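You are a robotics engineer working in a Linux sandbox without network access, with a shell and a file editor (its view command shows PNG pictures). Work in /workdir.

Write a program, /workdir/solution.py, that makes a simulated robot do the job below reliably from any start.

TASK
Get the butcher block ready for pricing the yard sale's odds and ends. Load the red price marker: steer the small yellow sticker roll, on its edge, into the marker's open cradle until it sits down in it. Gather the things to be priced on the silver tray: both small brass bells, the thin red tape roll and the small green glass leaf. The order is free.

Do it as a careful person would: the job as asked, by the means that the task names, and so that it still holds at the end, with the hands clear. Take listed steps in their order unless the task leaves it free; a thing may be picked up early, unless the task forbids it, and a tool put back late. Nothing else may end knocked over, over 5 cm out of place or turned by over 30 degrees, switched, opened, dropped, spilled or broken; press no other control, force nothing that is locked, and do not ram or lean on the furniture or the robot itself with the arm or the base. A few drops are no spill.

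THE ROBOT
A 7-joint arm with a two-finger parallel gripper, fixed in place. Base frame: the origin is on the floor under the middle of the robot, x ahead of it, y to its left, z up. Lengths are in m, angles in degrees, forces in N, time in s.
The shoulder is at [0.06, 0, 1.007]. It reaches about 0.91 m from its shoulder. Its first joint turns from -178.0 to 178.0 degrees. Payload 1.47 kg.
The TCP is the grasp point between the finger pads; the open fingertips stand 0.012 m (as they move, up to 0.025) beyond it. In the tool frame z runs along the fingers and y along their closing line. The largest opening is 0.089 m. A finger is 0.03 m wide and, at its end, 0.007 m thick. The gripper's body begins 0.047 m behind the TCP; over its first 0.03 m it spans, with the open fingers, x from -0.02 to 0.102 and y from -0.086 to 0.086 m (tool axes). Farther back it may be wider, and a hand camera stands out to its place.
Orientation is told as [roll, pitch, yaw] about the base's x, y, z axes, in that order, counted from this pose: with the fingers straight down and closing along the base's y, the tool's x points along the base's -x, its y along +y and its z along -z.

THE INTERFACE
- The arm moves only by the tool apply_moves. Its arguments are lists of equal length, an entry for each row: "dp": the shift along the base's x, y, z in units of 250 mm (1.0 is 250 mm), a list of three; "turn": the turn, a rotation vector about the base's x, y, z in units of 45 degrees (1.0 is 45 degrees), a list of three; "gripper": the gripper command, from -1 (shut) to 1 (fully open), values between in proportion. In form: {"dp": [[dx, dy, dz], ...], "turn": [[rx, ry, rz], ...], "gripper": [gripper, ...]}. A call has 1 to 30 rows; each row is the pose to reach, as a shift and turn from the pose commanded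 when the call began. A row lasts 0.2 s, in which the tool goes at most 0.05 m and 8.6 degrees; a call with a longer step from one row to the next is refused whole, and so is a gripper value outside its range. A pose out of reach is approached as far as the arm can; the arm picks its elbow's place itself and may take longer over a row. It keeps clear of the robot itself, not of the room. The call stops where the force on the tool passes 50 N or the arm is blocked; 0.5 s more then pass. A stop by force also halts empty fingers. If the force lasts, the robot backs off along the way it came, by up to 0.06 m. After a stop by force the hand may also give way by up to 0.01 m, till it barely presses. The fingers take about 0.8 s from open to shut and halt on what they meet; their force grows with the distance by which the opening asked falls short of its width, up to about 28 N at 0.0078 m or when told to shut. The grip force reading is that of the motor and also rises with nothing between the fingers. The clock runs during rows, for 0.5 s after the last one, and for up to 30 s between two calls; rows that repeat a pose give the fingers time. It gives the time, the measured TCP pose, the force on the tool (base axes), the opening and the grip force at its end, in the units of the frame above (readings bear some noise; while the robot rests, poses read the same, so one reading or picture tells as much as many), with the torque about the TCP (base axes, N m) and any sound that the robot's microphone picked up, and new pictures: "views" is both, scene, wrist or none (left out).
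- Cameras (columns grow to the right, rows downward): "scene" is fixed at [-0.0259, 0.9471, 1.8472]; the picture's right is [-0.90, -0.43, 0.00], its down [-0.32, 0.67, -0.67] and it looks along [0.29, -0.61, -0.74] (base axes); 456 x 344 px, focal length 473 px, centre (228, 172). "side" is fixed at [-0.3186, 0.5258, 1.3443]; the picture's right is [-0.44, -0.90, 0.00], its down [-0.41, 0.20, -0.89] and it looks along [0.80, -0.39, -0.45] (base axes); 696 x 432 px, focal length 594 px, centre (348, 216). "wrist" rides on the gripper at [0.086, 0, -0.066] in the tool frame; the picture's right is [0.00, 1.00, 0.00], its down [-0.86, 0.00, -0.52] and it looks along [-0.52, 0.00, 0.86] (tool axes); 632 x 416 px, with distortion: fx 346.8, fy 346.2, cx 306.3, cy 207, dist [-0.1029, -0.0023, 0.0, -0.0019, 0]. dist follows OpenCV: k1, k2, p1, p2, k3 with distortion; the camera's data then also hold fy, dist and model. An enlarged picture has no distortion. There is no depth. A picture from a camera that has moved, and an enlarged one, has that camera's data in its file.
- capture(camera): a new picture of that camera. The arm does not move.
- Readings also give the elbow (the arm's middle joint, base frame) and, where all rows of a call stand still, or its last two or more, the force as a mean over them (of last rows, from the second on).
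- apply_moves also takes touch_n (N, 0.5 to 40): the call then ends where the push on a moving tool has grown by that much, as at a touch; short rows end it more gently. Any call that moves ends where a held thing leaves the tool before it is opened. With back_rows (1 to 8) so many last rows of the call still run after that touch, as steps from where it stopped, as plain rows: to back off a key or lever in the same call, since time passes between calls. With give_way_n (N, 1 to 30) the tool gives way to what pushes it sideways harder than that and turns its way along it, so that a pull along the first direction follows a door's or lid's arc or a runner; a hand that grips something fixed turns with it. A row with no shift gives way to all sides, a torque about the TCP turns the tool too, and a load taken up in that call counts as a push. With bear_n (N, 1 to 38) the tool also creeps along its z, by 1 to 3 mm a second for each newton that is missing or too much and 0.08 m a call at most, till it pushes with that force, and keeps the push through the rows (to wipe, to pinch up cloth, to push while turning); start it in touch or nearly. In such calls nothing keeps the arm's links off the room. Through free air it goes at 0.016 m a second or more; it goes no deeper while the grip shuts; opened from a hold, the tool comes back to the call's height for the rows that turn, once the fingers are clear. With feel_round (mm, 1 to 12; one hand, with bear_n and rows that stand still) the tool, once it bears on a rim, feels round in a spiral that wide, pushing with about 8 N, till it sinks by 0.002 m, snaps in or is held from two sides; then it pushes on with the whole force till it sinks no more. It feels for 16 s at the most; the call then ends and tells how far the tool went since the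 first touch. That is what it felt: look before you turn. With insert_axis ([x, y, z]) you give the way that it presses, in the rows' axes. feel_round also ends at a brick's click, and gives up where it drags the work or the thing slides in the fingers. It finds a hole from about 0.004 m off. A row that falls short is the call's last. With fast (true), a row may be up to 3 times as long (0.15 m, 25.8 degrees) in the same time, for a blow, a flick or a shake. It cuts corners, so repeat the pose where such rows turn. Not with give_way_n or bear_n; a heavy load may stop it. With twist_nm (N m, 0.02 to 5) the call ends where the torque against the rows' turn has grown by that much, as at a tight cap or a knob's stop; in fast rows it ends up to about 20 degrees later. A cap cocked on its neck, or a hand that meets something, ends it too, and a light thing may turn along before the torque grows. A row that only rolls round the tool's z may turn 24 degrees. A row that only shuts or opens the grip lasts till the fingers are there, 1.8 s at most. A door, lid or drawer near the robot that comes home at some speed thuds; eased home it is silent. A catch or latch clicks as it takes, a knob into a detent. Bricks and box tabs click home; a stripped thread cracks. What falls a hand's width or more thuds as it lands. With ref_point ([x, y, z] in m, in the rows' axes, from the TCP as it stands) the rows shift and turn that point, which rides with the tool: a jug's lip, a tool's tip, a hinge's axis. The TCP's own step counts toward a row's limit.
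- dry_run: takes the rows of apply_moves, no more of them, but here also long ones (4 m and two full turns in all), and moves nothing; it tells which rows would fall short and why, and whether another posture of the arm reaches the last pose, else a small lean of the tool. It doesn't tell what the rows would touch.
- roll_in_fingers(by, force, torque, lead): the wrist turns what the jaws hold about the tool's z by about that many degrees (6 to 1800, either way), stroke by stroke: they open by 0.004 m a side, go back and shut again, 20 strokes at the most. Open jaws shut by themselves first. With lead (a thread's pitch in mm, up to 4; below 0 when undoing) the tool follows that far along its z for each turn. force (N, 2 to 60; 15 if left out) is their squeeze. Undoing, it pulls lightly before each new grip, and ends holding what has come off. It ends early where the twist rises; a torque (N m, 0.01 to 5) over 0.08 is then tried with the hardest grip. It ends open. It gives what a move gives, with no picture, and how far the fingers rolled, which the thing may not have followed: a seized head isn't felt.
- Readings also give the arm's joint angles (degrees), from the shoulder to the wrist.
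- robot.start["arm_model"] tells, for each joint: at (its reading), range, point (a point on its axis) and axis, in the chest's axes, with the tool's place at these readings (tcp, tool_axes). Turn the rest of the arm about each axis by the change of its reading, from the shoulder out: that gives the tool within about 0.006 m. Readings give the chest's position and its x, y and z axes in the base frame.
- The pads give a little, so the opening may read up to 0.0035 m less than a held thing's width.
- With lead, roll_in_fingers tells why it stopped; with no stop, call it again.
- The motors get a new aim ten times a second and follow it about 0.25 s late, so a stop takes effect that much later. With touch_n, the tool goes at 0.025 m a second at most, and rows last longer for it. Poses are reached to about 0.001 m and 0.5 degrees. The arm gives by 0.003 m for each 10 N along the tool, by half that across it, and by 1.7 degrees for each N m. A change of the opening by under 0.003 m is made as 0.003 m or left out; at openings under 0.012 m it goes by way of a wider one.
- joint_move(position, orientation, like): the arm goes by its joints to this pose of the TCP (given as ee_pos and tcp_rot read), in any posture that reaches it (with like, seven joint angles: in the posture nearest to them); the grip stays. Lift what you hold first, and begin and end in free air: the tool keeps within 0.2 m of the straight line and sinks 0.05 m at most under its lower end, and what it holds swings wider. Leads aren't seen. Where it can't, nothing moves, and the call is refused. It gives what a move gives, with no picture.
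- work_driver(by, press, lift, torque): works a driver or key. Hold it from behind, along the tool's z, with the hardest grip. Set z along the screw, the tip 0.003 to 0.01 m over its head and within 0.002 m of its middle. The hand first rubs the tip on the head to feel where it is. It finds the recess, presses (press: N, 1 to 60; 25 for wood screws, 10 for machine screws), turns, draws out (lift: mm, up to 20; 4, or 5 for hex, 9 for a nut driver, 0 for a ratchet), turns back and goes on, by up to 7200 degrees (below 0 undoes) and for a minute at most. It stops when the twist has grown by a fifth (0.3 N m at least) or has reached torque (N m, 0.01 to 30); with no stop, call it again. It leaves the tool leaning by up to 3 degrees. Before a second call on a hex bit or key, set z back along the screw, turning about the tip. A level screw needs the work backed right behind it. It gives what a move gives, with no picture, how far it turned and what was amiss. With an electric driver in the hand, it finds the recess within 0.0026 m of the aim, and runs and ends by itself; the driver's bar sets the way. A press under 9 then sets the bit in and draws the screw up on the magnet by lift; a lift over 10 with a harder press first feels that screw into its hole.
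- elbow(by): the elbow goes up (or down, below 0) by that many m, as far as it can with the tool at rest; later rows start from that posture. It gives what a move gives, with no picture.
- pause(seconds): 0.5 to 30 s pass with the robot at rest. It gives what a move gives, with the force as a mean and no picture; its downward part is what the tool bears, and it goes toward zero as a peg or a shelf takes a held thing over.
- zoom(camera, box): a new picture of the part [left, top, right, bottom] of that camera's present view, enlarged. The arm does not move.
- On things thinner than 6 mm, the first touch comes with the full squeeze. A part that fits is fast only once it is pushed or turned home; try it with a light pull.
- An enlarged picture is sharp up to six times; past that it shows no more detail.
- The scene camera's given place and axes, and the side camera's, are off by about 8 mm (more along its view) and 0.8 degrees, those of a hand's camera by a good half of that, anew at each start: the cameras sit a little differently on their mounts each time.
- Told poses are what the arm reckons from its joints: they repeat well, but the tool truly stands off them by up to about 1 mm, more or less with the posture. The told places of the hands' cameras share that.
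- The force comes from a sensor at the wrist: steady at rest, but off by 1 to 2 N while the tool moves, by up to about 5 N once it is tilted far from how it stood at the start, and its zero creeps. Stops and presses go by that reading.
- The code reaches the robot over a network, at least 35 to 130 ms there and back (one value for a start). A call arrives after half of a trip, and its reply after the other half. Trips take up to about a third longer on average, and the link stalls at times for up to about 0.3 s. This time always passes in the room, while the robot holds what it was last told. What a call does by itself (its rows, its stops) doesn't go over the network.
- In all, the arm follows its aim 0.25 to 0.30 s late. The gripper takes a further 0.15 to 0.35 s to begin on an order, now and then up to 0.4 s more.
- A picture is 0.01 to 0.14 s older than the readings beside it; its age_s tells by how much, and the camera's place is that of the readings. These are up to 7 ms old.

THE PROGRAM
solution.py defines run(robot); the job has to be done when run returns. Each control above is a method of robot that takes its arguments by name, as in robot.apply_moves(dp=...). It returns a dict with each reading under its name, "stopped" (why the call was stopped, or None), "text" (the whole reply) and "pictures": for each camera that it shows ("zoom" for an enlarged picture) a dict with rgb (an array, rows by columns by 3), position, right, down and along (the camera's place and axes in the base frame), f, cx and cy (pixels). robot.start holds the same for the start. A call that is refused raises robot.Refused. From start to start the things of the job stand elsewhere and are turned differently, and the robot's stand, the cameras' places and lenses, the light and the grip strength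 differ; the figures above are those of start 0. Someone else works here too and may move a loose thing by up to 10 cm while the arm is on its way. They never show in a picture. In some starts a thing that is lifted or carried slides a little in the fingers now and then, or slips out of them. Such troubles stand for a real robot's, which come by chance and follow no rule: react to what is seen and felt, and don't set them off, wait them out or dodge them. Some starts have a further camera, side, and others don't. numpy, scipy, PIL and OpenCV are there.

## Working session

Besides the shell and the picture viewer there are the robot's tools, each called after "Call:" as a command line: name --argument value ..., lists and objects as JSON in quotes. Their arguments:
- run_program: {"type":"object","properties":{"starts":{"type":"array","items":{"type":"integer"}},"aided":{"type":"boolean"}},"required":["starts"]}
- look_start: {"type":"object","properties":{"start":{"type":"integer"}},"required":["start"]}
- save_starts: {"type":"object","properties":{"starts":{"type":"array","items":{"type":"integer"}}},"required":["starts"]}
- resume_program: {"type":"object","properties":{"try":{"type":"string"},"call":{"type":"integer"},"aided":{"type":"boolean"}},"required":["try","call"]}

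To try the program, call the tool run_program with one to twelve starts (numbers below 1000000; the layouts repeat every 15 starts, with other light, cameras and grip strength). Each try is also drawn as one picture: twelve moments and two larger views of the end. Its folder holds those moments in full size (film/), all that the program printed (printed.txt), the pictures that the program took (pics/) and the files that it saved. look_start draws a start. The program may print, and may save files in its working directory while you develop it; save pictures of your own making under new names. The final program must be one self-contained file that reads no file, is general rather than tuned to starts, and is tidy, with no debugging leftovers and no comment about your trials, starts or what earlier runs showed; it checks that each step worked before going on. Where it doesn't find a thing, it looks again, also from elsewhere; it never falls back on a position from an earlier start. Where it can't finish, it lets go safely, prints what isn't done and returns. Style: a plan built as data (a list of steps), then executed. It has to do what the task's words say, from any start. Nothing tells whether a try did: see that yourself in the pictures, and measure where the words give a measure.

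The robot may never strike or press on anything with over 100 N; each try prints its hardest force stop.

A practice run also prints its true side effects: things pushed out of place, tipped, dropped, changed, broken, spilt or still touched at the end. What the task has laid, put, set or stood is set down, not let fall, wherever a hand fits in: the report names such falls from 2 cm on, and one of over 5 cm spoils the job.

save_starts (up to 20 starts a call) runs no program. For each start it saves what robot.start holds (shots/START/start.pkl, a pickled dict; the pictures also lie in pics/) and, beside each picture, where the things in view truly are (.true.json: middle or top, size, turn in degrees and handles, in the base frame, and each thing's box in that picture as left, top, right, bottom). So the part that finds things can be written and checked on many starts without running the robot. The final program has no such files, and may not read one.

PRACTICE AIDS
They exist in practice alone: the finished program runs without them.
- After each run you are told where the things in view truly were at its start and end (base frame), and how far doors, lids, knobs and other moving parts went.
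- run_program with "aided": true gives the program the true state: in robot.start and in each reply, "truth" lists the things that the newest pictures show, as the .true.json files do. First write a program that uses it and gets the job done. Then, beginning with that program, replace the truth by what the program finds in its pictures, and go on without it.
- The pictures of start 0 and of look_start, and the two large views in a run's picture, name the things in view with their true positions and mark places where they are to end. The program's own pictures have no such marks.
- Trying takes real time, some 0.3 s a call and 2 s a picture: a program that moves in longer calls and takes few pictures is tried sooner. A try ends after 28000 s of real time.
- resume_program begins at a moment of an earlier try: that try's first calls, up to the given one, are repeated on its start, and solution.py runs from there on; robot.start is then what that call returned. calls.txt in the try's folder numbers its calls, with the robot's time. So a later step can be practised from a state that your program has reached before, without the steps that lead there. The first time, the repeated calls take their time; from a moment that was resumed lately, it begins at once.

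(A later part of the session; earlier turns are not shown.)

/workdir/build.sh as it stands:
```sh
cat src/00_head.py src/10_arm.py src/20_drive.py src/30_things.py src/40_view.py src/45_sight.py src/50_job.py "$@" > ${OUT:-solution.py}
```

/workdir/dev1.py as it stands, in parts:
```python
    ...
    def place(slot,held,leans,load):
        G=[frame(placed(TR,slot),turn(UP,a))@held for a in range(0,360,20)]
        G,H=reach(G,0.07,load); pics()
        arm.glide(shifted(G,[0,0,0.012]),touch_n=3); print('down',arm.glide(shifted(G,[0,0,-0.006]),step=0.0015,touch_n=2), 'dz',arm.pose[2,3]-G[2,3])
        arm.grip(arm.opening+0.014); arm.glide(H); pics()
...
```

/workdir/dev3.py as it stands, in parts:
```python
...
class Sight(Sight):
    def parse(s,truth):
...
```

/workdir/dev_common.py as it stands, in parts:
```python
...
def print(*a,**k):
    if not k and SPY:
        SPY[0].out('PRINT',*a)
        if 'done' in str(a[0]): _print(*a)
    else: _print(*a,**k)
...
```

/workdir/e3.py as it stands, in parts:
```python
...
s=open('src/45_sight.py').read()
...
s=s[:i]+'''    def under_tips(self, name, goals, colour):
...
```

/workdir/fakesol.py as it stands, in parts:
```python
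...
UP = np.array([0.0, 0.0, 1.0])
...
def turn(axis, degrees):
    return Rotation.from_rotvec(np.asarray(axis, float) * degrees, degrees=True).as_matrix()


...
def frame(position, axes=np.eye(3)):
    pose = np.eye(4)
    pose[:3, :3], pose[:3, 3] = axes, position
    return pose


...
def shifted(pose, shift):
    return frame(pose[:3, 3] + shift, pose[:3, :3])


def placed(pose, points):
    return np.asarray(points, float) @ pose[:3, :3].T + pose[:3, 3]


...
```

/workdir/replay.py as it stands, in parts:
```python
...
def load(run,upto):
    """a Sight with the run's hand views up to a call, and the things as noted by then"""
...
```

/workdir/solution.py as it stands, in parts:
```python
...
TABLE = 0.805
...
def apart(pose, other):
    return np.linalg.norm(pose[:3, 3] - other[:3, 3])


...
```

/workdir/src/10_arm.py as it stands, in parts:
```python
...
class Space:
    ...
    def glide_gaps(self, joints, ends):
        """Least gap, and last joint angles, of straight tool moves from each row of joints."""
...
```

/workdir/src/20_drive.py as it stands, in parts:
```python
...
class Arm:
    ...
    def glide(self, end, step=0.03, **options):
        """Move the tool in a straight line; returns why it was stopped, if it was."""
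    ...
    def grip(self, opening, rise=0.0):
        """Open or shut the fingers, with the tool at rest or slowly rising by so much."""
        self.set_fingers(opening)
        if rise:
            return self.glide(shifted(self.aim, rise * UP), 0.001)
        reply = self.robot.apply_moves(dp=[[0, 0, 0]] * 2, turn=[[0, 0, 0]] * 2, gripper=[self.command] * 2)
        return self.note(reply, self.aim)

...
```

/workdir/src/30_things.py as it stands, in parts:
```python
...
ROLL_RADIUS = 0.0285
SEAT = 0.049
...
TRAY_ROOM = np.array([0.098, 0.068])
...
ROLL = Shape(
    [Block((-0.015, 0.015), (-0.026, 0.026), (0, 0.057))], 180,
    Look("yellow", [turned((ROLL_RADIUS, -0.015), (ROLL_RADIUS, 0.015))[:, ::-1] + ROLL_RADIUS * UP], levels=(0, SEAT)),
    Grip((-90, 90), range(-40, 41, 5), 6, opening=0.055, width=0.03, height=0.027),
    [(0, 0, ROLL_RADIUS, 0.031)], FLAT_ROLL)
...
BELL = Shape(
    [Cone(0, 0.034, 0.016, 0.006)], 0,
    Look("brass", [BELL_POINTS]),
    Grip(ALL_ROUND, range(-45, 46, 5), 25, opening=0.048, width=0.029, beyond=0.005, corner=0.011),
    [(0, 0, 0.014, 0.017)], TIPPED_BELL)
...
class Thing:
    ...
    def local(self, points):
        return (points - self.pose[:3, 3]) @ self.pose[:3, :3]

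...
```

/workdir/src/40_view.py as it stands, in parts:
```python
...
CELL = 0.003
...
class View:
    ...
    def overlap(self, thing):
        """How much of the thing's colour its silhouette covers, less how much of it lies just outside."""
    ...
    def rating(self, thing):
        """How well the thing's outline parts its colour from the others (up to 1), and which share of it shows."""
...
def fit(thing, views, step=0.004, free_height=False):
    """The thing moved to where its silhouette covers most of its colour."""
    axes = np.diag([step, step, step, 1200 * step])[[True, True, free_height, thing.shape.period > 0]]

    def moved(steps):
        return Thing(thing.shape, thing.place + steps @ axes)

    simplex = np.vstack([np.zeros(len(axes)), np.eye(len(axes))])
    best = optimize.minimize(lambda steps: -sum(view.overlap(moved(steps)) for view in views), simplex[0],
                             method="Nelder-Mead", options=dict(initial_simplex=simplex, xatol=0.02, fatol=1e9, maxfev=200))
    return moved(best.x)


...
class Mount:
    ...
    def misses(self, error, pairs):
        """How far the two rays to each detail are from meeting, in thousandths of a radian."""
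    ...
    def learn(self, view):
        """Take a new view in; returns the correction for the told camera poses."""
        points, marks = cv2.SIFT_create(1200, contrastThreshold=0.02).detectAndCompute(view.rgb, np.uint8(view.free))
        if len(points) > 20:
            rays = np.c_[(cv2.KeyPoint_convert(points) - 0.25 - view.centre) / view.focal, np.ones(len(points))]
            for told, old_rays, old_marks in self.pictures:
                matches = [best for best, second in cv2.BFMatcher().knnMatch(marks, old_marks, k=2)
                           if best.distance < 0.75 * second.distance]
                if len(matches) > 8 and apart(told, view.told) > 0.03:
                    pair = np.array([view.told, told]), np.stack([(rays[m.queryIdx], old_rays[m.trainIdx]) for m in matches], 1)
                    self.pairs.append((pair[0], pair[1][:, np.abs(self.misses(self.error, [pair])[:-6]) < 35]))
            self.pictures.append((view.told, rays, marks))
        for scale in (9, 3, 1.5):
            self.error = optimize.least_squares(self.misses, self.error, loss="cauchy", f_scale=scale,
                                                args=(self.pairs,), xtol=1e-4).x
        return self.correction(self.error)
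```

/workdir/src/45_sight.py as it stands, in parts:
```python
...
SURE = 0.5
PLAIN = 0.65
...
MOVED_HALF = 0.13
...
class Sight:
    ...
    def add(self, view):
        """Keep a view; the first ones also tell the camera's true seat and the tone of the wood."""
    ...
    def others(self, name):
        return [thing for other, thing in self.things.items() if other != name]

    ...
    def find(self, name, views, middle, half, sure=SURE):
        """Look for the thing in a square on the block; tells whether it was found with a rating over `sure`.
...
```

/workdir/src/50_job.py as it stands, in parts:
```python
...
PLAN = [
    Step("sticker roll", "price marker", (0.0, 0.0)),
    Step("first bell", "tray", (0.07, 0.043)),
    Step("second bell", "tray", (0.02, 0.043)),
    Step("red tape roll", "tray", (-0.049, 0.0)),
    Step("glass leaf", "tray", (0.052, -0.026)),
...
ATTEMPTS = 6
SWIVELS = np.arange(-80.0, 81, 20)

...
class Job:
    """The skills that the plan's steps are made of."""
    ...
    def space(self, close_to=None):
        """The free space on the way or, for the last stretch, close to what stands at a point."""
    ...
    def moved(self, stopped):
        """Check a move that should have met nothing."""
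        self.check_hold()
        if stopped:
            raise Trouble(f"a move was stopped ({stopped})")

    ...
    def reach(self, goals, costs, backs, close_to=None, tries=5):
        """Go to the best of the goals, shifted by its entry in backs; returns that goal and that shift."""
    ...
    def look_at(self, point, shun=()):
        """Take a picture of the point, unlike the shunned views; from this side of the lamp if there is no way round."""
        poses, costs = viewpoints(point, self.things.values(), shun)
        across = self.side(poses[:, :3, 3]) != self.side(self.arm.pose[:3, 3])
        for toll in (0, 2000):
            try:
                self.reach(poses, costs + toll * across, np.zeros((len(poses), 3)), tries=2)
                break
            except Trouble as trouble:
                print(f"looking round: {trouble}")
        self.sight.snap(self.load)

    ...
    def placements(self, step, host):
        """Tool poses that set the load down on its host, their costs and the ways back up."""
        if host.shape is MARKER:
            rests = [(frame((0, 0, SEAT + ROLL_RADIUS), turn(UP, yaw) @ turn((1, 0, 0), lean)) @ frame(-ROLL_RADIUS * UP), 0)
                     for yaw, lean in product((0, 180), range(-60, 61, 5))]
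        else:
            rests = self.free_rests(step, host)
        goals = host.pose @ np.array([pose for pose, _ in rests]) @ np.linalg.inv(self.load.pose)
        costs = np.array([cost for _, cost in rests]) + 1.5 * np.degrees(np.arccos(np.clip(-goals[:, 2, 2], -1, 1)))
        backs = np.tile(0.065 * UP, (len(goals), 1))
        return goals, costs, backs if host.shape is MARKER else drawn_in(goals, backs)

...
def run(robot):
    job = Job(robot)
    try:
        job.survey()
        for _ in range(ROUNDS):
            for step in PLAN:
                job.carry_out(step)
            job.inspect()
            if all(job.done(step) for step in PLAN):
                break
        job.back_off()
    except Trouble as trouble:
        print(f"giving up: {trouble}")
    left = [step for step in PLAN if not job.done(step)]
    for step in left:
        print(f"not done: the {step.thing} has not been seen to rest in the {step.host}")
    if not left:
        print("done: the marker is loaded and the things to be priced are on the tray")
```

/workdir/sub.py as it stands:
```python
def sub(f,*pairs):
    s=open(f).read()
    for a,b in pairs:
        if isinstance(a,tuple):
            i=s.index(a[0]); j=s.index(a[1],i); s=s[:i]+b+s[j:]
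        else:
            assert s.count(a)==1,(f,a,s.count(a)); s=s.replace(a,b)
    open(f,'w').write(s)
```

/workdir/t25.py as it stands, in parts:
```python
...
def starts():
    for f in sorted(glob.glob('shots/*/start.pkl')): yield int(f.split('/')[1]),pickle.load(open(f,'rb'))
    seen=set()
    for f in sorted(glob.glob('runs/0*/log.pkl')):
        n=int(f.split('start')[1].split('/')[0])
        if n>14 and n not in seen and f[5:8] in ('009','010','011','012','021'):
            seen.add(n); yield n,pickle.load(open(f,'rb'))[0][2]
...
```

```bash
cd /workdir && awk '/#15[5-9] |#16[0-9] |#17[0-9] |#18[0-9] /{p=1} /#190 /{p=0} p' runs/027_start120/spy.txt | sed 's/\[[-0-9, ]*\] *\(dev\|$\| \)/ /; s/; the commanded pose is now the measured one//' | cut -c1-190
```

```text
   #155 apply t330.3 [0.3738, -0.0247, 0.9276] [-0.2, -0.1, -135.0] F [0.3, 0.3, 0.6] w 0.0357 0.0  
   #156 apply t333.1 [0.3744, -0.0247, 0.9161] [-0.2, -0.1, -135.0] F [0.2, 0.3, 0.7] w 0.0357 0.1  
SHORT 0.1 None
   #157 apply t335.9 [0.3741, -0.0247, 0.923] [-0.1, -0.1, -135.0] F [0.6, 0.0, 0.1] w 0.0161 23.1  
   #158 apply t337.3 [0.3738, -0.0246, 0.9829] [-0.1, -0.1, -135.0] F [0.2, 0.5, 0.3] w 0.0161 22.8  
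   #159 joint t342.0 [0.2688, 0.0648, 0.9834] [4.2, -2.3, 138.8] F [0.4, 0.4, 0.0] w 0.0161 22.8   0.3  
   #160 joint t343.2 [0.2517, 0.2409, 0.9901] [1.9, 6.3, 158.9] F [0.4, 0.4, 0.1] w 0.0161 22.8   3.7  
   #161 joint t344.3 [0.2706, 0.3155, 0.9561] [-0.2, -0.5, 155.4] F [0.1, 0.3, -0.1] w 0.0161 22.8   4.3  
   #162 joint t346.2 [0.2941, 0.3783, 0.9019] [0.1, -0.2, 150.1] F [0.6, 0.1, 0.3] w 0.0161 23.0   7.9  
NOTE tray [ 0.3611  0.4107  0.805  -0.0019] 0.79/0.74 0.83/0.66 0.93/0.50 0.89/0.50 0.76/0.72 0.74/0.26
PRINT #164 stopped in row 2: the held thing left the tool
   #164 apply t348.2 [0.2936, 0.3777, 0.877] [0.1, -0.2, 150.1] F [0.3, 0.4, 0.7] w 0.0 18.3  stopped in row 2: the held thing left the tool stopped in row 2: the held thing left the tool; t
PRINT LOST red tape roll [0.3116 0.4104 0.8499]
PRINT red tape roll: the red tape roll is no longer in the fingers
   #165 joint t350.8 [0.3221, 0.4133, 1.1446] [0.0, 24.8, -164.7] F [0.7, 0.9, 0.1] w 0.0 18.7   1.7  
   #167 joint t354.1 [0.2917, 0.4406, 1.1303] [5.3, 8.3, -105.8] F [0.7, 0.2, 1.0] w 0.0 18.9   10.0  
   #168 joint t356.2 [0.2459, 0.4759, 1.1309] [0.1, 10.0, -45.0] F [0.4, 0.2, 0.6] w 0.0 18.5   7.3  
NOTE red tape roll [0.3114 0.4165 0.81   0.    ] 0.69/0.85 0.89/0.72
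   #170 apply t358.3 [0.2457, 0.476, 1.1309] [0.1, 10.0, -45.1] F [0.4, 0.2, 0.7] w 0.0655 0.0  mean force: [0.29, 0.19, 0.7]
   #171 joint t364.7 [0.2749, 0.3296, 1.1148] [-0.8, 2.5, -63.5] F [0.4, 0.5, 0.5] w 0.0655 0.1   3.3  
   #172 joint t366.8 [0.2705, 0.1968, 1.0667] [3.5, -5.5, -79.7] F [0.4, 0.5, 0.6] w 0.0655 0.1   1.0  
   #173 joint t368.1 [0.2894, -0.0026, 1.0224] [2.2, 1.7, -75.4] F [-0.4, 0.4, 0.7] w 0.0655 0.0   3.7  
   #174 joint t369.3 [0.3203, -0.0268, 0.989] [-8.8, -5.1, -85.8] F [0.6, 0.3, 0.7] w 0.0655 0.1   1.8  
   #175 joint t370.5 [0.3433, -0.0698, 0.9402] [-18.5, -13.4, -95.2] F [0.4, 0.5, 0.8] w 0.0655 0.0   2.6  
   #176 joint t371.9 [0.4506, -0.1273, 0.957] [-6.4, -26.0, -123.5] F [0.2, 0.3, 0.5] w 0.0655 0.1   5.6  
   #177 joint t373.1 [0.556, -0.1434, 0.912] [1.1, -22.7, -143.6] F [0.4, 0.0, 0.1] w 0.0655 0.0   0.3  
   #178 joint t375.0 [0.6516, -0.097, 0.9033] [2.9, -13.0, -145.3] F [0.3, 0.1, 0.7] w 0.0655 0.0   0.5  
   #179 joint t376.1 [0.7302, -0.0636, 0.9048] [-0.1, -0.2, -150.2] F [1.0, 0.0, 0.7] w 0.0655 0.0   2.2  
NOTE glass leaf [ 0.7276 -0.0641  0.81   30.0473] 0.59/1.00 0.68/1.00 0.89/1.00
   #181 apply t379.3 [0.7278, -0.0647, 0.8704] [-0.1, -0.2, -150.2] F [0.3, 0.1, 0.8] w 0.0655 0.0  
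   #182 apply t381.0 [0.7278, -0.0643, 0.842] [-0.1, -0.2, -150.2] F [0.4, 0.2, 1.1] w 0.0655 0.0  
   #183 apply t384.0 [0.7276, -0.0645, 0.8302] [-0.1, -0.2, -150.2] F [0.5, 0.4, 1.3] w 0.0655 0.4  stopped in row 12: the force on the tool changed by as much as was asked; the commanded po
SHORT 0.8 None
   #184 apply t385.6 [0.7283, -0.0632, 0.8336] [-0.3, 0.0, -150.1] F [0.1, 1.6, 4.8] w 0.0481 19.8  mean force: [0.03, 1.24, 3.62]
PRINT #185 stopped in row 6: the held thing left the tool
   #185 apply t387.4 [0.6747, -0.0362, 0.8903] [0.1, 0.0, -150.1] F [0.6, 0.1, 0.2] w 0.0361 1.6  stopped in row 6: the held thing left the tool stopped in row 6: the held thing left the too
   #186 apply t389.2 [0.6745, -0.0363, 0.889] [0.0, -0.1, -150.1] F [0.6, 0.4, 0.7] w 0.0 18.0  mean force: [0.57, 0.29, 0.62]
PRINT LOST glass leaf [ 0.6738 -0.0373  0.8654]
PRINT glass leaf: the glass leaf is no longer in the fingers
   #187 joint t391.3 [0.6671, -0.071, 0.9488] [-3.5, 3.0, -146.5] F [0.7, 0.4, 0.6] w 0.0 19.0   0.7  
   #188 joint t392.4 [0.6813, -0.0289, 1.1448] [0.1, 24.8, -135.1] F [0.7, 0.9, 0.8] w 0.0 18.8   0.5  
NOTE glass leaf [ 0.6925 -0.0386  0.81   30.1355] 0.72/1.00
```

```bash
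cd /workdir && cat > dev7.py <<'E'


TIPPED=set(); _withdraw=Job.withdraw
def withdraw(s,back):
    if s.load and s.load.name not in TIPPED and s.load.shape is ROLL:
        TIPPED.add(s.load.name)
        s.arm.grip(0.072); foot=placed(s.arm.pose,s.load.pose[:3,3])
        s.arm.glide(shifted(s.arm.aim,0.019*UP),0.01)
        home=s.arm.aim; side=home[:3,1]*(1,1,0); side/=np.linalg.norm(side)
        ends=np.array([shifted(home,a*side*0.06) for a in (-1,1)])
        gaps=s.space(np.array([0,0,9.])).glide_gaps(np.tile(s.arm.joints,(2,1)),ends)[0]
        if gaps.max()>0.0:
            s.arm.glide(ends[gaps.argmax()],0.031); print('TEST TIP',s.load.name)
            s.arm.glide(shifted(s.arm.aim,0.04*UP))
        else: print('TEST no room to tip',s.load.name,gaps)
        s.arm.glide(shifted(home,0.04*UP)); s.arm.grip(0); s.moved(None)
    if s.load and s.load.name not in TIPPED and s.load.shape is BELL:
        TIPPED.add(s.load.name)
        _withdraw(s,back*1.25); print('TEST TIP',s.load.name)
        s.arm.command=-0.1; s.arm.glide(s.arm.aim@frame((0,0,0),turn((1,0,0),8))); s.arm.grip(0.06); s.arm.grip(0); s.moved(None)
    _withdraw(s,back)
Job.withdraw=withdraw
PLAN[3:]=[]
E
sh build.sh dev_common.py dev7.py; python3 -c "import solution"
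```

```text
(no output)
```

Call:
run_program --starts '[121,122,124,131]' --aided true

```text
start 121: the program ran to its end; ended at 307 s after 153 calls; force stops 0; side effects: none; picture: runs/028_start121/film.png
truly, at the start (base frame, m): price sticker roll middle [0.39, 0.26, 0.833], turned 0.0 degrees; price marker cradle top [0.28, 0.229, 0.854], turned 0.0 degrees; electrical tape roll middle [0.347, 0.001, 0.895], turned 0.0 degrees; silver tray middle [0.36, 0.41, 0.811], turned 0.0 degrees; small brass bell middle [0.533, 0.381, 0.819], turned 164.0 degrees; small brass bell middle [0.65, 0.115, 0.819], turned 14.0 degrees; leaf suncatcher middle [0.725, -0.065, 0.812], turned 30.0 degrees; price marker plunger middle [0.28, 0.16, 0.901], slid to -0.0 (shut 0.0, open 0.014); wavy table lamp middle [0.528, 0.176, 1.14], turned 0.0 degrees; packing tape roll middle [0.345, 0.006, 0.865], turned 40.0 degrees; price marker middle [0.28, 0.172, 0.842], turned 0.0 degrees; price dial middle [0.22, 0.18, 0.847], turned to 0.0 degrees (shut 0.0, open 140.0); masking tape roll middle [0.343, 0.004, 0.823], turned 0.0 degrees; hanging rod middle [0.55, 0.078, 0.809], turned 3.0 degrees; bird suncatcher middle [0.597, 0.007, 0.812], turned 20.0 degrees; stained glass panel middle [0.575, -0.008, 0.807], turned -4.0 degrees
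truly, at the end (base frame, m): price sticker roll middle [0.281, 0.232, 0.883], turned 0.0 degrees; price marker cradle top [0.28, 0.229, 0.854], turned 0.0 degrees; electrical tape roll middle [0.347, 0.001, 0.895], turned 0.0 degrees; silver tray middle [0.36, 0.41, 0.811], turned 0.0 degrees; small brass bell middle [0.433, 0.453, 0.824], turned -160.0 degrees; small brass bell middle [0.379, 0.455, 0.822], turned 75.0 degrees; leaf suncatcher middle [0.725, -0.065, 0.812], turned 30.0 degrees; price marker plunger middle [0.28, 0.16, 0.901], slid to -0.0 (shut 0.0, open 0.014); price dial middle [0.22, 0.18, 0.847], turned to 0.0 degrees (shut 0.0, open 140.0); price marker middle [0.28, 0.172, 0.842], turned 0.0 degrees; wavy table lamp middle [0.528, 0.176, 1.14], turned 0.0 degrees; packing tape roll middle [0.345, 0.006, 0.865], turned 40.0 degrees; masking tape roll middle [0.343, 0.004, 0.823], turned 0.0 degrees
truly, parts that move: price marker plunger slides from 0 (shut) to 14 (open) mm: -0 at the start, -0 to -0 on the way, -0 at the end; price dial turns from 0 (shut) to 140 (open) degrees: 0 at the start, 0 to 0 on the way, 0 at the end
done: the marker is loaded and the things to be priced are on the tray

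start 122: the program ran to its end; ended at 386 s after 170 calls; force stops 0; side effects: none; picture: runs/028_start122/film.png
truly, at the start (base frame, m): price sticker roll middle [0.39, 0.21, 0.833], turned 0.0 degrees; price marker cradle top [0.28, 0.179, 0.854], turned 0.0 degrees; electrical tape roll middle [0.347, -0.049, 0.895], turned 0.0 degrees; silver tray middle [0.36, 0.36, 0.811], turned 0.0 degrees; small brass bell middle [0.697, 0.421, 0.819], turned -140.0 degrees; small brass bell middle [0.65, 0.065, 0.819], turned 14.0 degrees; leaf suncatcher middle [0.725, -0.115, 0.812], turned 30.0 degrees; price marker plunger middle [0.28, 0.11, 0.901], slid to -0.0 (shut 0.0, open 0.014); price dial middle [0.22, 0.13, 0.847], turned to 0.0 degrees (shut 0.0, open 140.0); price marker middle [0.28, 0.122, 0.842], turned 0.0 degrees; wavy table lamp middle [0.528, 0.126, 1.14], turned 0.0 degrees
truly, at the end (base frame, m): price sticker roll middle [0.28, 0.182, 0.883], turned 0.0 degrees; price marker cradle top [0.28, 0.179, 0.854], turned 0.0 degrees; electrical tape roll middle [0.347, -0.049, 0.895], turned 0.0 degrees; silver tray middle [0.36, 0.36, 0.811], turned 0.0 degrees; small brass bell middle [0.382, 0.398, 0.824], turned -150.0 degrees; small brass bell middle [0.426, 0.398, 0.822], turned 76.0 degrees; leaf suncatcher middle [0.725, -0.115, 0.812], turned 30.0 degrees; wavy table lamp middle [0.528, 0.126, 1.14], turned 0.0 degrees; clock box middle [0.649, 0.241, 0.862], turned 62.0 degrees; price marker plunger middle [0.28, 0.11, 0.901], slid to -0.0 (shut 0.0, open 0.014); price marker middle [0.28, 0.122, 0.842], turned 0.0 degrees; price dial middle [0.22, 0.13, 0.847], turned to 0.0 degrees (shut 0.0, open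 140.0)
truly, parts that move: price marker plunger slides from 0 (shut) to 14 (open) mm: -0 at the start, -0 to -0 on the way, -0 at the end; price dial turns from 0 (shut) to 140 (open) degrees: 0 at the start, 0 to 0 on the way, 0 at the end
done: the marker is loaded and the things to be priced are on the tray

start 124: the program ran to its end; ended at 359 s after 163 calls; force stops 0; side effects: none; picture: runs/028_start124/film.png
truly, at the start (base frame, m): price sticker roll middle [0.39, 0.31, 0.833], turned 0.0 degrees; price marker cradle top [0.28, 0.279, 0.854], turned 0.0 degrees; electrical tape roll middle [0.347, 0.051, 0.895], turned 0.0 degrees; silver tray middle [0.36, 0.46, 0.811], turned 0.0 degrees; small brass bell middle [0.534, 0.452, 0.819], turned 6.0 degrees; small brass bell middle [0.65, 0.165, 0.819], turned 14.0 degrees; leaf suncatcher middle [0.725, -0.015, 0.812], turned 30.0 degrees; packing tape roll middle [0.345, 0.056, 0.865], turned 40.0 degrees; masking tape roll middle [0.343, 0.054, 0.823], turned 0.0 degrees; wavy table lamp middle [0.528, 0.226, 1.14], turned 0.0 degrees; bird suncatcher middle [0.597, 0.057, 0.812], turned 20.0 degrees; stained glass panel middle [0.575, 0.042, 0.807], turned -4.0 degrees; price marker plunger middle [0.28, 0.21, 0.901], slid to -0.0 (shut 0.0, open 0.014); hanging rod middle [0.55, 0.128, 0.809], turned 3.0 degrees; price marker middle [0.28, 0.222, 0.842], turned 0.0 degrees; price dial middle [0.22, 0.23, 0.847], turned to 0.0 degrees (shut 0.0, open 140.0)
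truly, at the end (base frame, m): price sticker roll middle [0.281, 0.276, 0.883], turned 0.0 degrees; price marker cradle top [0.28, 0.279, 0.854], turned 0.0 degrees; electrical tape roll middle [0.347, 0.051, 0.895], turned 0.0 degrees; silver tray middle [0.325, 0.424, 0.811], turned 0.0 degrees; small brass bell middle [0.395, 0.458, 0.824], turned 91.0 degrees; small brass bell middle [0.347, 0.467, 0.824], turned -15.0 degrees; leaf suncatcher middle [0.725, -0.015, 0.812], turned 30.0 degrees; wavy table lamp middle [0.528, 0.226, 1.14], turned 0.0 degrees; price marker plunger middle [0.28, 0.21, 0.901], slid to -0.0 (shut 0.0, open 0.014); price marker middle [0.28, 0.222, 0.842], turned 0.0 degrees; clock box middle [0.649, 0.341, 0.862], turned 62.0 degrees; price dial middle [0.22, 0.23, 0.847], turned to 0.0 degrees (shut 0.0, open 140.0)
truly, parts that move: price marker plunger slides from 0 (shut) to 14 (open) mm: -0 at the start, -0 to -0 on the way, -0 at the end; price dial turns from 0 (shut) to 140 (open) degrees: 0 at the start, 0 to 0 on the way, 0 at the end
done: the marker is loaded and the things to be priced are on the tray

start 131: the program ran to its end; ended at 320 s after 149 calls; force stops 0; side effects: none; picture: runs/028_start131/film.png
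truly, at the start (base frame, m): price sticker roll middle [0.44, 0.21, 0.833], turned 0.0 degrees; price marker cradle top [0.33, 0.179, 0.854], turned 0.0 degrees; electrical tape roll middle [0.397, -0.049, 0.895], turned 0.0 degrees; silver tray middle [0.41, 0.36, 0.811], turned 0.0 degrees; small brass bell middle [0.641, 0.414, 0.819], turned 30.0 degrees; small brass bell middle [0.7, 0.065, 0.819], turned 14.0 degrees; leaf suncatcher middle [0.775, -0.115, 0.812], turned 30.0 degrees; packing tape roll middle [0.395, -0.044, 0.865], turned 40.0 degrees; wavy table lamp middle [0.578, 0.126, 1.14], turned 0.0 degrees; price marker plunger middle [0.33, 0.11, 0.901], slid to -0.0 (shut 0.0, open 0.014); masking tape roll middle [0.393, -0.046, 0.823], turned 0.0 degrees; price marker middle [0.33, 0.122, 0.842], turned 0.0 degrees; price dial middle [0.27, 0.13, 0.847], turned to 0.0 degrees (shut 0.0, open 140.0)
truly, at the end (base frame, m): price sticker roll middle [0.331, 0.182, 0.883], turned 0.0 degrees; price marker cradle top [0.33, 0.179, 0.854], turned 0.0 degrees; electrical tape roll middle [0.397, -0.049, 0.895], turned 0.0 degrees; silver tray middle [0.41, 0.36, 0.811], turned 0.0 degrees; small brass bell middle [0.432, 0.398, 0.824], turned -16.0 degrees; small brass bell middle [0.481, 0.397, 0.824], turned -93.0 degrees; leaf suncatcher middle [0.775, -0.115, 0.812], turned 30.0 degrees; wavy table lamp middle [0.578, 0.126, 1.14], turned 0.0 degrees; clock box middle [0.699, 0.241, 0.862], turned 62.0 degrees; price marker plunger middle [0.33, 0.11, 0.901], slid to -0.0 (shut 0.0, open 0.014); price marker middle [0.33, 0.122, 0.842], turned 0.0 degrees; price dial middle [0.27, 0.13, 0.847], turned to 0.0 degrees (shut 0.0, open 140.0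)
truly, parts that move: price marker plunger slides from 0 (shut) to 14 (open) mm: -0 at the start, -0 to -0 on the way, -0 at the end; price dial turns from 0 (shut) to 140 (open) degrees: 0 at the start, 0 to 0 on the way, 0 at the end
done: the marker is loaded and the things to be priced are on the tray
```

```bash
cd /workdir; for r in runs/028_*; do echo "== $r"; grep "PRINT\|leant\|heard" $r/spy.txt | grep -v "done:\|LOST\|no longer" | sed 's/\[.*dev/ dev/; s/^ *\(#[0-9]* [a-z]*\).*\(heard.*\)/\1 \2/' | cut -c1-110 | tr '\n' ';'; echo; grep "SHORT" $r/spy.txt | tr '\n' ';' | sed 's/SHORT //g'; echo; done; awk 'length>120' src/*.py | wc -l
```

```text
== runs/028_start121
PRINT TEST no room to tip sticker roll [-0.0118 -0.0546];PRINT TEST TIP first bell;PRINT TEST TIP second bell;
0.2 None;0.1 None;0.7 sticker roll;0.2 None;0.0 None;0.0 first bell;0.5 None;1.1 None;0.0 second bell;
== runs/028_start122
PRINT TEST no room to tip sticker roll [-0.0536 -0.0125];PRINT TEST TIP first bell;PRINT first bell: the fingers shut to 16 mm on the first bell;PRINT TEST TIP second bell;
0.4 None;0.4 None;11.5 sticker roll;0.7 None;-0.2 None;0.2 None;-0.1 first bell;-4.3 None;1.8 None;2.4 second bell;
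== runs/028_start124
PRINT TEST no room to tip sticker roll [-0.0131 -0.0548];PRINT TEST TIP first bell;PRINT TEST TIP second bell;
0.3 None;0.5 None;0.4 sticker roll;0.1 None;0.1 None;0.0 first bell;0.3 None;0.5 None;-0.3 second bell;
== runs/028_start131
PRINT TEST no room to tip sticker roll [-0.0114 -0.0537];PRINT TEST TIP first bell;PRINT TEST TIP second bell;
-0.2 None;0.1 None;0.3 sticker roll;0.8 None;0.3 None;-0.2 first bell;0.7 None;0.6 None;0.1 second bell;
18
```

```bash
cd /workdir && grep -n "SHORT 11.5" -B13 -A5 runs/028_start122/spy.txt | sed 's/\[[-0-9, ]*\] *\(dev\|$\| \)/ /; s/; the commanded pose is now the measured one//' | cut -c1-150; sed -i 's/gaps.max()>0.0:/gaps.max()>-0.016:/; s/PLAN\[3:\]=\[\]/PLAN[1:]=[]/' dev7.py; sh build.sh dev_common.py dev7.py; python3 -c "import solution"
```

```text
76-   #41 apply t106.5 [0.3892, 0.1996, 0.8979] [0.0, -10.1, 90.7] F [-0.3, -0.3, -0.1] w 0.0548 0.0  
77-   #42 apply t108.3 [0.3893, 0.2043, 0.8712] [0.0, -10.1, 90.7] F [0.0, -0.2, 0.2] w 0.0548 0.0  
78-   #43 apply t111.2 [0.39, 0.2064, 0.8591] [0.0, -10.1, 90.7] F [-0.2, -0.5, -0.1] w 0.0548 0.0  
79-SHORT 0.4 None
80-   #44 apply t112.9 [0.3899, 0.2063, 0.859] [0.0, -10.1, 90.7] F [-0.3, -0.3, 0.0] w 0.03 27.6  mean force: [-0.3, -0.35, 0.01]
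81-   #45 apply t114.6 [0.3893, 0.1964, 0.9184] [0.0, -10.2, 90.6] F [-0.3, -0.4, -0.9] w 0.03 28.3  
82-   #46 joint t116.9 [0.3371, 0.264, 0.9327] [-1.4, 1.1, 118.5] F [0.2, -0.2, -0.2] w 0.03 28.2   1.3  
83-   #47 joint t118.4 [0.2797, 0.1819, 0.9736] [0.1, 4.7, 90.3] F [0.0, -0.5, -0.2] w 0.03 28.2   4.4  
84-NOTE price marker [ 0.2793  0.1796  0.805  -0.3364] 0.76/0.92 0.79/1.00 0.84/1.00 0.81/0.60
85-   #49 apply t121.0 [0.2797, 0.1823, 0.9482] [0.2, 4.9, 89.8] F [-0.1, 0.2, -0.2] w 0.03 27.5  
86-   #50 apply t122.8 [0.2792, 0.1821, 0.9199] [0.2, 5.0, 89.7] F [-0.1, 0.2, -0.5] w 0.03 28.0  
87-   #51 apply t124.2 [0.2794, 0.1824, 0.9198] [0.2, 4.9, 89.7] F [-0.3, -0.2, 0.3] w 0.03 27.7  stopped in row 3: the force on the tool changed by a
88-   #52 apply t125.3 [0.2794, 0.1825, 0.9198] [0.2, 4.9, 89.7] F [-0.5, -0.4, 0.7] w 0.03 27.8  stopped in row 3: the force on the tool changed by a
89:SHORT 11.5 sticker roll
90-NOTE sticker roll [ 0.2791  0.1802  0.854  -0.5185] 
91-   #53 apply t127.0 [0.2794, 0.1825, 0.9198] [0.2, 4.9, 89.7] F [-0.2, -0.1, 0.1] w 0.0448 0.0  mean force: [-0.19, -0.11, 0.18]
92-   #54 apply t128.7 [0.2791, 0.1818, 0.9848] [0.2, 4.9, 89.7] F [-0.1, -0.1, 0.1] w 0.0448 0.0  
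93-NOTE sticker roll [0.2793 0.1826 0.854  0.1366] 0.89/1.00
94-   #56 apply t131.2 [0.2791, 0.1818, 0.9843] [0.2, 4.9, 89.7] F [-0.2, -0.1, 0.0] w 0.0481 0.0  mean force: [-0.22, -0.08, 0.03]
```

Call:
run_program --starts '[133,135]' --aided true

```text
start 133: the program ran to its end; ended at 140 s after 67 calls; force stops 0; side effects: none; picture: runs/029_start133/film.png
truly, at the start (base frame, m): price sticker roll middle [0.44, 0.26, 0.833], turned 0.0 degrees; price marker cradle top [0.33, 0.229, 0.854], turned 0.0 degrees; electrical tape roll middle [0.397, 0.001, 0.895], turned 0.0 degrees; silver tray middle [0.41, 0.41, 0.811], turned 0.0 degrees; small brass bell middle [0.563, 0.441, 0.819], turned -51.0 degrees; small brass bell middle [0.7, 0.115, 0.819], turned 14.0 degrees; leaf suncatcher middle [0.775, -0.065, 0.812], turned 30.0 degrees; packing tape roll middle [0.395, 0.006, 0.865], turned 40.0 degrees; masking tape roll middle [0.393, 0.004, 0.823], turned 0.0 degrees; wavy table lamp middle [0.578, 0.176, 1.14], turned 0.0 degrees; price marker plunger middle [0.33, 0.16, 0.901], slid to -0.0 (shut 0.0, open 0.014); bird suncatcher middle [0.647, 0.007, 0.812], turned 20.0 degrees; stained glass panel middle [0.625, -0.008, 0.807], turned -4.0 degrees
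truly, at the end (base frame, m): price sticker roll middle [0.33, 0.232, 0.882], turned 0.0 degrees; price marker cradle top [0.33, 0.229, 0.854], turned 0.0 degrees; electrical tape roll middle [0.397, 0.001, 0.895], turned 0.0 degrees; silver tray middle [0.41, 0.41, 0.811], turned 0.0 degrees; small brass bell middle [0.563, 0.441, 0.819], turned -51.0 degrees; small brass bell middle [0.7, 0.115, 0.819], turned 14.0 degrees; leaf suncatcher middle [0.775, -0.065, 0.812], turned 30.0 degrees; wavy table lamp middle [0.578, 0.176, 1.14], turned 0.0 degrees; price marker plunger middle [0.33, 0.16, 0.901], slid to -0.0 (shut 0.0, open 0.014); price dial middle [0.27, 0.18, 0.847], turned to 0.0 degrees (shut 0.0, open 140.0); price marker middle [0.33, 0.172, 0.842], turned 0.0 degrees; packing tape roll middle [0.395, 0.006, 0.865], turned 40.0 degrees; masking tape roll middle [0.393, 0.004, 0.823], turned 0.0 degrees
truly, parts that move: price marker plunger slides from 0 (shut) to 14 (open) mm: -0 at the start, -0 to -0 on the way, -0 at the end; price dial turns from 0 (shut) to 140 (open) degrees: 0 at the start, 0 to 0 on the way, 0 at the end
done: the marker is loaded and the things to be priced are on the tray

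start 135: the program ran to its end; ended at 168 s after 84 calls; force stops 0; side effects: none; picture: runs/029_start135/film.png
truly, at the start (base frame, m): price sticker roll middle [0.39, 0.26, 0.833], turned 0.0 degrees; price marker cradle top [0.28, 0.229, 0.854], turned 0.0 degrees; electrical tape roll middle [0.347, 0.001, 0.895], turned 0.0 degrees; silver tray middle [0.36, 0.41, 0.811], turned 0.0 degrees; small brass bell middle [0.514, 0.438, 0.819], turned 42.0 degrees; small brass bell middle [0.65, 0.115, 0.819], turned 14.0 degrees; leaf suncatcher middle [0.725, -0.065, 0.812], turned 30.0 degrees; wavy table lamp middle [0.528, 0.176, 1.14], turned 0.0 degrees; price marker plunger middle [0.28, 0.16, 0.901], slid to -0.0 (shut 0.0, open 0.014); price marker middle [0.28, 0.172, 0.842], turned 0.0 degrees; price dial middle [0.22, 0.18, 0.847], turned to 0.0 degrees (shut 0.0, open 140.0); packing tape roll middle [0.345, 0.006, 0.865], turned 40.0 degrees; clock box middle [0.649, 0.291, 0.862], turned 62.0 degrees; masking tape roll middle [0.343, 0.004, 0.823], turned 0.0 degrees; hanging rod middle [0.55, 0.078, 0.809], turned 3.0 degrees
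truly, at the end (base frame, m): price sticker roll middle [0.282, 0.232, 0.883], turned 0.0 degrees; price marker cradle top [0.28, 0.229, 0.854], turned 0.0 degrees; electrical tape roll middle [0.347, 0.001, 0.895], turned 0.0 degrees; silver tray middle [0.36, 0.41, 0.811], turned 0.0 degrees; small brass bell middle [0.514, 0.438, 0.819], turned 42.0 degrees; small brass bell middle [0.65, 0.115, 0.819], turned 14.0 degrees; leaf suncatcher middle [0.725, -0.065, 0.812], turned 30.0 degrees; wavy table lamp middle [0.528, 0.176, 1.14], turned 0.0 degrees; price marker plunger middle [0.28, 0.16, 0.901], slid to -0.0 (shut 0.0, open 0.014); price dial middle [0.22, 0.18, 0.847], turned to 0.0 degrees (shut 0.0, open 140.0); price marker middle [0.28, 0.172, 0.842], turned 0.0 degrees
truly, parts that move: price marker plunger slides from 0 (shut) to 14 (open) mm: -0 at the start, -0 to -0 on the way, -0 at the end; price dial turns from 0 (shut) to 140 (open) degrees: 0 at the start, 0 to 0 on the way, 0 at the end
done: the marker is loaded and the things to be priced are on the tray
```

```bash
cd /workdir && for r in runs/029_*; do echo "== $r"; sed -n '/TEST/,$p' $r/spy.txt | grep "PRINT\|SHORT\|NOTE sticker\|leant\|heard" | cut -c1-100; done
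```

```text
== runs/029_start133
PRINT TEST no room to tip sticker roll [-0.0597 -0.0213]
PRINT LOST sticker roll [0.4411 0.2592 0.8628]
PRINT sticker roll: the sticker roll is no longer in the fingers
NOTE sticker roll [ 0.4424  0.2579  0.805  -0.0201] 0.85/0.76
NOTE sticker roll [0.4412 0.2595 0.805  1.357 ] 0.76/0.79 0.63/1.00
SHORT -0.5 None
SHORT 0.5 sticker roll
NOTE sticker roll [ 0.3303  0.2285  0.854  -1.0553] 
NOTE sticker roll [ 0.3302  0.2336  0.854  -1.606 ] 0.60/1.00
NOTE sticker roll [ 0.3303  0.2324  0.854  -1.7275] 0.63/1.00 0.46/1.00
NOTE sticker roll [ 0.3304  0.2317  0.854  -1.7018] 0.65/1.00 0.47/1.00 0.54/1.00
PRINT done: the marker is loaded and the things to be priced are on the tray
== runs/029_start135
PRINT TEST TIP sticker roll
PRINT LOST sticker roll [0.3911 0.2591 0.8635]
PRINT sticker roll: the sticker roll is no longer in the fingers
NOTE sticker roll [0.4354 0.2616 0.805  0.    ] 0.84/1.00
NOTE sticker roll [0.4347 0.2626 0.805  0.    ] 0.81/1.00 0.91/1.00
SHORT -0.3 None
SHORT 11.1 sticker roll
NOTE sticker roll [  0.4355   0.2607   0.805  -60.1129] 
NOTE sticker roll [  0.4342   0.2631   0.805  -59.9634] 0.78/1.00
NOTE sticker roll [  0.434    0.2629   0.805  -60.9294] 0.78/1.00 0.90/1.00
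SHORT -0.1 None
SHORT 0.6 sticker roll
NOTE sticker roll [ 0.2817  0.2296  0.854  -0.2168] 
NOTE sticker roll [0.2826 0.2333 0.854  1.7616] 0.73/1.00
NOTE sticker roll [0.2824 0.2331 0.854  1.1732] 0.73/1.00 0.47/1.00
NOTE sticker roll [0.2824 0.2331 0.854  1.3139] 0.73/1.00 0.47/1.00 0.50/1.00
PRINT done: the marker is loaded and the things to be priced are on the tray
```

```bash
cd /workdir && cp -r src v/src_before_tidy && awk 'length>120{print FILENAME": "$0}' src/*.py | cut -c5-; python3 - <<'E'
import pickle,numpy as np
S,T=pickle.load(open('/workdir/starts.pkl','rb'))
print(np.ptp([s['chest position'] for s in S.values()],axis=0), np.ptp([s['opening'] for s in S.values()]))
E
python3 -m pyflakes --version 2>&1 | head -1
```

```text
30_things.py:     return [np.array([(*point, z) for point in ((0, 0), *pair) for z in (0, height)]) for pair in zip(points, points[1:])]
40_view.py:         self.told = self.camera = frame(picture["position"], np.transpose([picture[k] for k in ("right", "down", "along")]))
40_view.py:                              method="Nelder-Mead", options=dict(initial_simplex=simplex, xatol=0.02, fatol=1e9, maxfev=200))
40_view.py:     parts, holes = ([half + (points @ turn(UP, -yaw))[:, :2] / CELL for points in group] for group in (look.parts, look.holes))
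40_view.py:                     pair = np.array([view.told, told]), np.stack([(rays[m.queryIdx], old_rays[m.trainIdx]) for m in matches], 1)
45_sight.py:         if tray and thing.shape.grip and z < TABLE + 0.01 and (np.abs(tray.local(thing.place[:3])[:2]) < TRAY_ROOM).all():
45_sight.py:         rivals = [other for other in self.others(name) if not other.shape.grip or other.shape.look.colour == shape.look.colour]
45_sight.py:         if (gone or rating < PLAIN) and self.find(name, [view], before.place, MOVED_HALF, SURE if gone else max(SURE, rating + 0.1)):
45_sight.py:         agreeing = [old for old in self.support[name] if old is not view and old.rating(now)[0] > old.rating(before)[0] - 0.25]
50_job.py: Load.__doc__ = "What the hand holds: its pose in the tool frame, the tool pose that took it and the way back from there."
50_job.py:         """Take a picture of the point, unlike the shunned views; from this side of the lamp if there is no way round."""
50_job.py:                 if now.shape is before.shape and apart(goal, planned) < 0.012 and abs(now.place[3] - before.place[3]) < 12:
50_job.py:             rolls = [frame(tips, turn((1, 0, 0), 4.0 * first - 4.0 * second)) @ frame(-tips) for first, second in on_pane]
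50_job.py:             rests = [(frame((0, 0, SEAT + ROLL_RADIUS), turn(UP, yaw) @ turn((1, 0, 0), lean)) @ frame(-ROLL_RADIUS * UP), 0)
50_job.py:             rests += [(pose @ frame((0, 0, 0), turn(self.load.pose[1, :3], lean)), 6000 * np.linalg.norm(shift) + 20 * abs(lean))
50_job.py:             raise Trouble(f"the {step.thing} did not come to rest in its place, but stopped {short * 1000:.0f} mm over it")
50_job.py:         upright = frame(placed(load.pose, 0.015 * UP) - ROLL_RADIUS * up, np.transpose([np.cross(across, up), across, up]))
50_job.py:         goal, back = self.reach(rests @ np.linalg.inv(upright), 2 * tilts ** 2, np.tile(0.065 * UP, (len(rests), 1)), spot)
[0.0005 0.0005 0.0005] 0.0002999999999999947
python3.13: No module named pyflakes
```

```bash
cd /workdir && python3 - <<'E'
from sub import sub
sub('src/30_things.py',
('''    return [np.array([(*point, z) for point in ((0, 0), *pair) for z in (0, height)]) for pair in zip(points, points[1:])]''',
'''    slices = zip(points, points[1:])
    return [np.array([(*point, z) for point in ((0, 0), *ends) for z in (0, height)]) for ends in slices]'''))
sub('src/40_view.py',
('''        self.told = self.camera = frame(picture["position"], np.transpose([picture[k] for k in ("right", "down", "along")]))''',
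'''        axes = np.transpose([picture[axis] for axis in ("right", "down", "along")])
        self.told = self.camera = frame(picture["position"], axes)'''),
(('    best = optimize.minimize(','    return moved(best.x)'),
'''    best = optimize.minimize(lambda steps: -sum(view.overlap(moved(steps)) for view in views), simplex[0],
                             method="Nelder-Mead",
                             options=dict(initial_simplex=simplex, xatol=0.02, fatol=1e9, maxfev=200))
'''),
('''    parts, holes = ([half + (points @ turn(UP, -yaw))[:, :2] / CELL for points in group] for group in (look.parts, look.holes))''',
'''    parts, holes = ([half + (points @ turn(UP, -yaw))[:, :2] / CELL for points in group]
                    for group in (look.parts, look.holes))'''),
(('                    pair = np.array([view.told, told])','            self.pictures.append('),
'''                    cameras = np.array([view.told, told])
                    paired = np.stack([(rays[match.queryIdx], old_rays[match.trainIdx]) for match in matches], 1)
                    likely = np.abs(self.misses(self.error, [(cameras, paired)])[:-6]) < 35
                    self.pairs.append((cameras, paired[:, likely]))
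'''))
sub('src/45_sight.py',
('''        if tray and thing.shape.grip and z < TABLE + 0.01 and (np.abs(tray.local(thing.place[:3])[:2]) < TRAY_ROOM).all():
''','''        over_tray = tray and (np.abs(tray.local(thing.place[:3])[:2]) < TRAY_ROOM).all()
        if over_tray and thing.shape.grip and z < TABLE + 0.01:
'''),
('''        rivals = [other for other in self.others(name) if not other.shape.grip or other.shape.look.colour == shape.look.colour]''',
'''        rivals = [other for other in self.others(name)
                  if not other.shape.grip or other.shape.look.colour == shape.look.colour]'''),
('''        if (gone or rating < PLAIN) and self.find(name, [view], before.place, MOVED_HALF, SURE if gone else max(SURE, rating + 0.1)):
''','''        to_beat = SURE if gone else max(SURE, rating + 0.1)
        if (gone or rating < PLAIN) and self.find(name, [view], before.place, MOVED_HALF, to_beat):
'''),
('''        agreeing = [old for old in self.support[name] if old is not view and old.rating(now)[0] > old.rating(before)[0] - 0.25]''',
'''        agreeing = [old for old in self.support[name]
                    if old is not view and old.rating(now)[0] > old.rating(before)[0] - 0.25]'''))
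sub('src/50_job.py',
('''Load.__doc__ = "What the hand holds: its pose in the tool frame, the tool pose that took it and the way back from there."''',
'''Load.__doc__ = "What the hand holds: its pose in the tool frame, the tool pose that took it and the way back from that."'''),
('''"""Take a picture of the point, unlike the shunned views; from this side of the lamp if there is no way round."""''',
'''"""Take a picture of the point, unlike the shunned views; failing that, from this side of the lamp."""'''),
('''                if now.shape is before.shape and apart(goal, planned) < 0.012 and abs(now.place[3] - before.place[3]) < 12:
''','''                turned_by = abs(now.place[3] - before.place[3])
                if now.shape is before.shape and apart(goal, planned) < 0.012 and turned_by < 12:
'''),
('''            rolls = [frame(tips, turn((1, 0, 0), 4.0 * first - 4.0 * second)) @ frame(-tips) for first, second in on_pane]
            goals = goals @ np.array(rolls)
''','''            rolls = on_pane @ (4.0, -4.0)
            goals = goals @ np.array([frame(tips, turn((1, 0, 0), roll)) @ frame(-tips) for roll in rolls])
'''),
('''            rests = [(frame((0, 0, SEAT + ROLL_RADIUS), turn(UP, yaw) @ turn((1, 0, 0), lean)) @ frame(-ROLL_RADIUS * UP), 0)
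''','''            hub = ROLL_RADIUS * UP
            rests = [(frame(SEAT * UP + hub, turn(UP, yaw) @ turn((1, 0, 0), lean)) @ frame(-hub), 0)
'''),
('''            rests += [(pose @ frame((0, 0, 0), turn(self.load.pose[1, :3], lean)), 6000 * np.linalg.norm(shift) + 20 * abs(lean))
                      for pose in poses[free] for lean in (-5, 0, 5)]
''','''            for pose, lean in product(poses[free], (-5, 0, 5)):
                tilt = frame((0, 0, 0), turn(self.load.pose[1, :3], lean))
                rests.append((pose @ tilt, 6000 * np.linalg.norm(shift) + 20 * abs(lean)))
'''),
('''f"the {step.thing} did not come to rest in its place, but stopped {short * 1000:.0f} mm over it"''','''f"the {step.thing} did not come to rest, but stopped {short * 1000:.0f} mm over its place"'''),
('''        upright = frame(placed(load.pose, 0.015 * UP) - ROLL_RADIUS * up, np.transpose([np.cross(across, up), across, up]))
''','''        axes = np.transpose([np.cross(across, up), across, up])
        upright = frame(placed(load.pose, 0.015 * UP) - ROLL_RADIUS * up, axes)
'''),
('''        goal, back = self.reach(rests @ np.linalg.inv(upright), 2 * tilts ** 2, np.tile(0.065 * UP, (len(rests), 1)), spot)
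''','''        backs = np.tile(HOVER * UP, (len(rests), 1))
        goal, back = self.reach(rests @ np.linalg.inv(upright), 2 * tilts ** 2, backs, spot)
'''),
('backs = np.tile(0.065 * UP, (len(goals), 1))','backs = np.tile(HOVER * UP, (len(goals), 1))'),
('SWIVELS = np.arange','HOVER = 0.065\nSWIVELS = np.arange'),
('''            except Trouble as trouble:
                print(f"{step.thing}: {trouble}")
                if isinstance''','''            except (Trouble, self.robot.Refused) as trouble:
                print(f"{step.thing}: {trouble}")
                if isinstance'''),
('''    except Trouble as trouble:
        print(f"giving up''','''    except (Trouble, robot.Refused) as trouble:
        print(f"giving up'''),
('''        print(f"not done: the {step.thing} has not been seen to rest in the {step.host}")''',
'''        print(f"not done: the {step.thing} has not been seen in its place on the {step.host}")'''),
)
E
awk 'length>120{print FILENAME": "$0}' src/*.py; sh build.sh && python3 - <<'E'
import ast,re
src=open('/workdir/solution.py').read(); t=ast.parse(src)
names=[n.name for n in ast.walk(t) if isinstance(n,(ast.FunctionDef,ast.ClassDef))]+[x.id for n in t.body if isinstance(n,ast.Assign) for x in n.targets if isinstance(x,ast.Name)]
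print('used once:',[n for n in names if len(re.findall(r'\b'+n+r'\b',src))<2], len(src.split('\n')))
import solution
E
sed -n 1,12p fake.py | cut -c1-160; grep -n "^#\|  # " solution.py | cut -c1-130
```

```text
used once: ['run'] 1442
# kinematic stand-in for the robot: checks the planning without the simulator
import sys,pickle,json,time,copy
src=open('fakesol.py').read(); G={}; exec(compile(src,'fakesol.py','exec'),G); globals().update({k:v for k,v in G.items() if not k.startswith('__')})
def hop_gap(sp,a,b): return sp.gaps(np.linspace(a,b,2+int(effort(a,b)/1.5))).min()
class Fake:
    class Refused(Exception): pass
    def __init__(s,i):
        s.start=pickle.load(open(f'shots/{i}/start.pkl','rb')); T={}
        for c in ['scene','wrist','side']:
            for t in json.load(open(f'shots/{i}/pics/000_{c}.true.json'))['things']: T[t['name'],tuple(t.get('centre',t.get('top',[])))]=t
        s.T=list(T.values()); lamp=[t for t in s.T if t['name']=='wavy table lamp'][0]
        if not any(t['name']=='clock box' for t in s.T): s.T.append(dict(name='clock box',centre=list(lamp['centre']+turn(UP,lamp['yaw'])@[.121,.115,0]),yaw=lam
74:# ---------------------------------------------------------------- the arm's shape and reach
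391:# ---------------------------------------------------------------- driving the arm
440:# ---------------------------------------------------------------- the things
578:# ---------------------------------------------------------------- pictures
590:# How well a pixel has each colour, from its red over green (a), its green over blue (b) and its
591:# brightness (c): all as logarithms, and counted from those of the block's wood.
793:# ---------------------------------------------------------------- what is where
822:    # ---- taking pictures
849:    # ---- keeping the record
876:    # ---- finding
986:# ---------------------------------------------------------------- the job
1016:    # ---- moving
1136:    # ---- looking
1223:    # ---- handling
1357:    # ---- the plan
```

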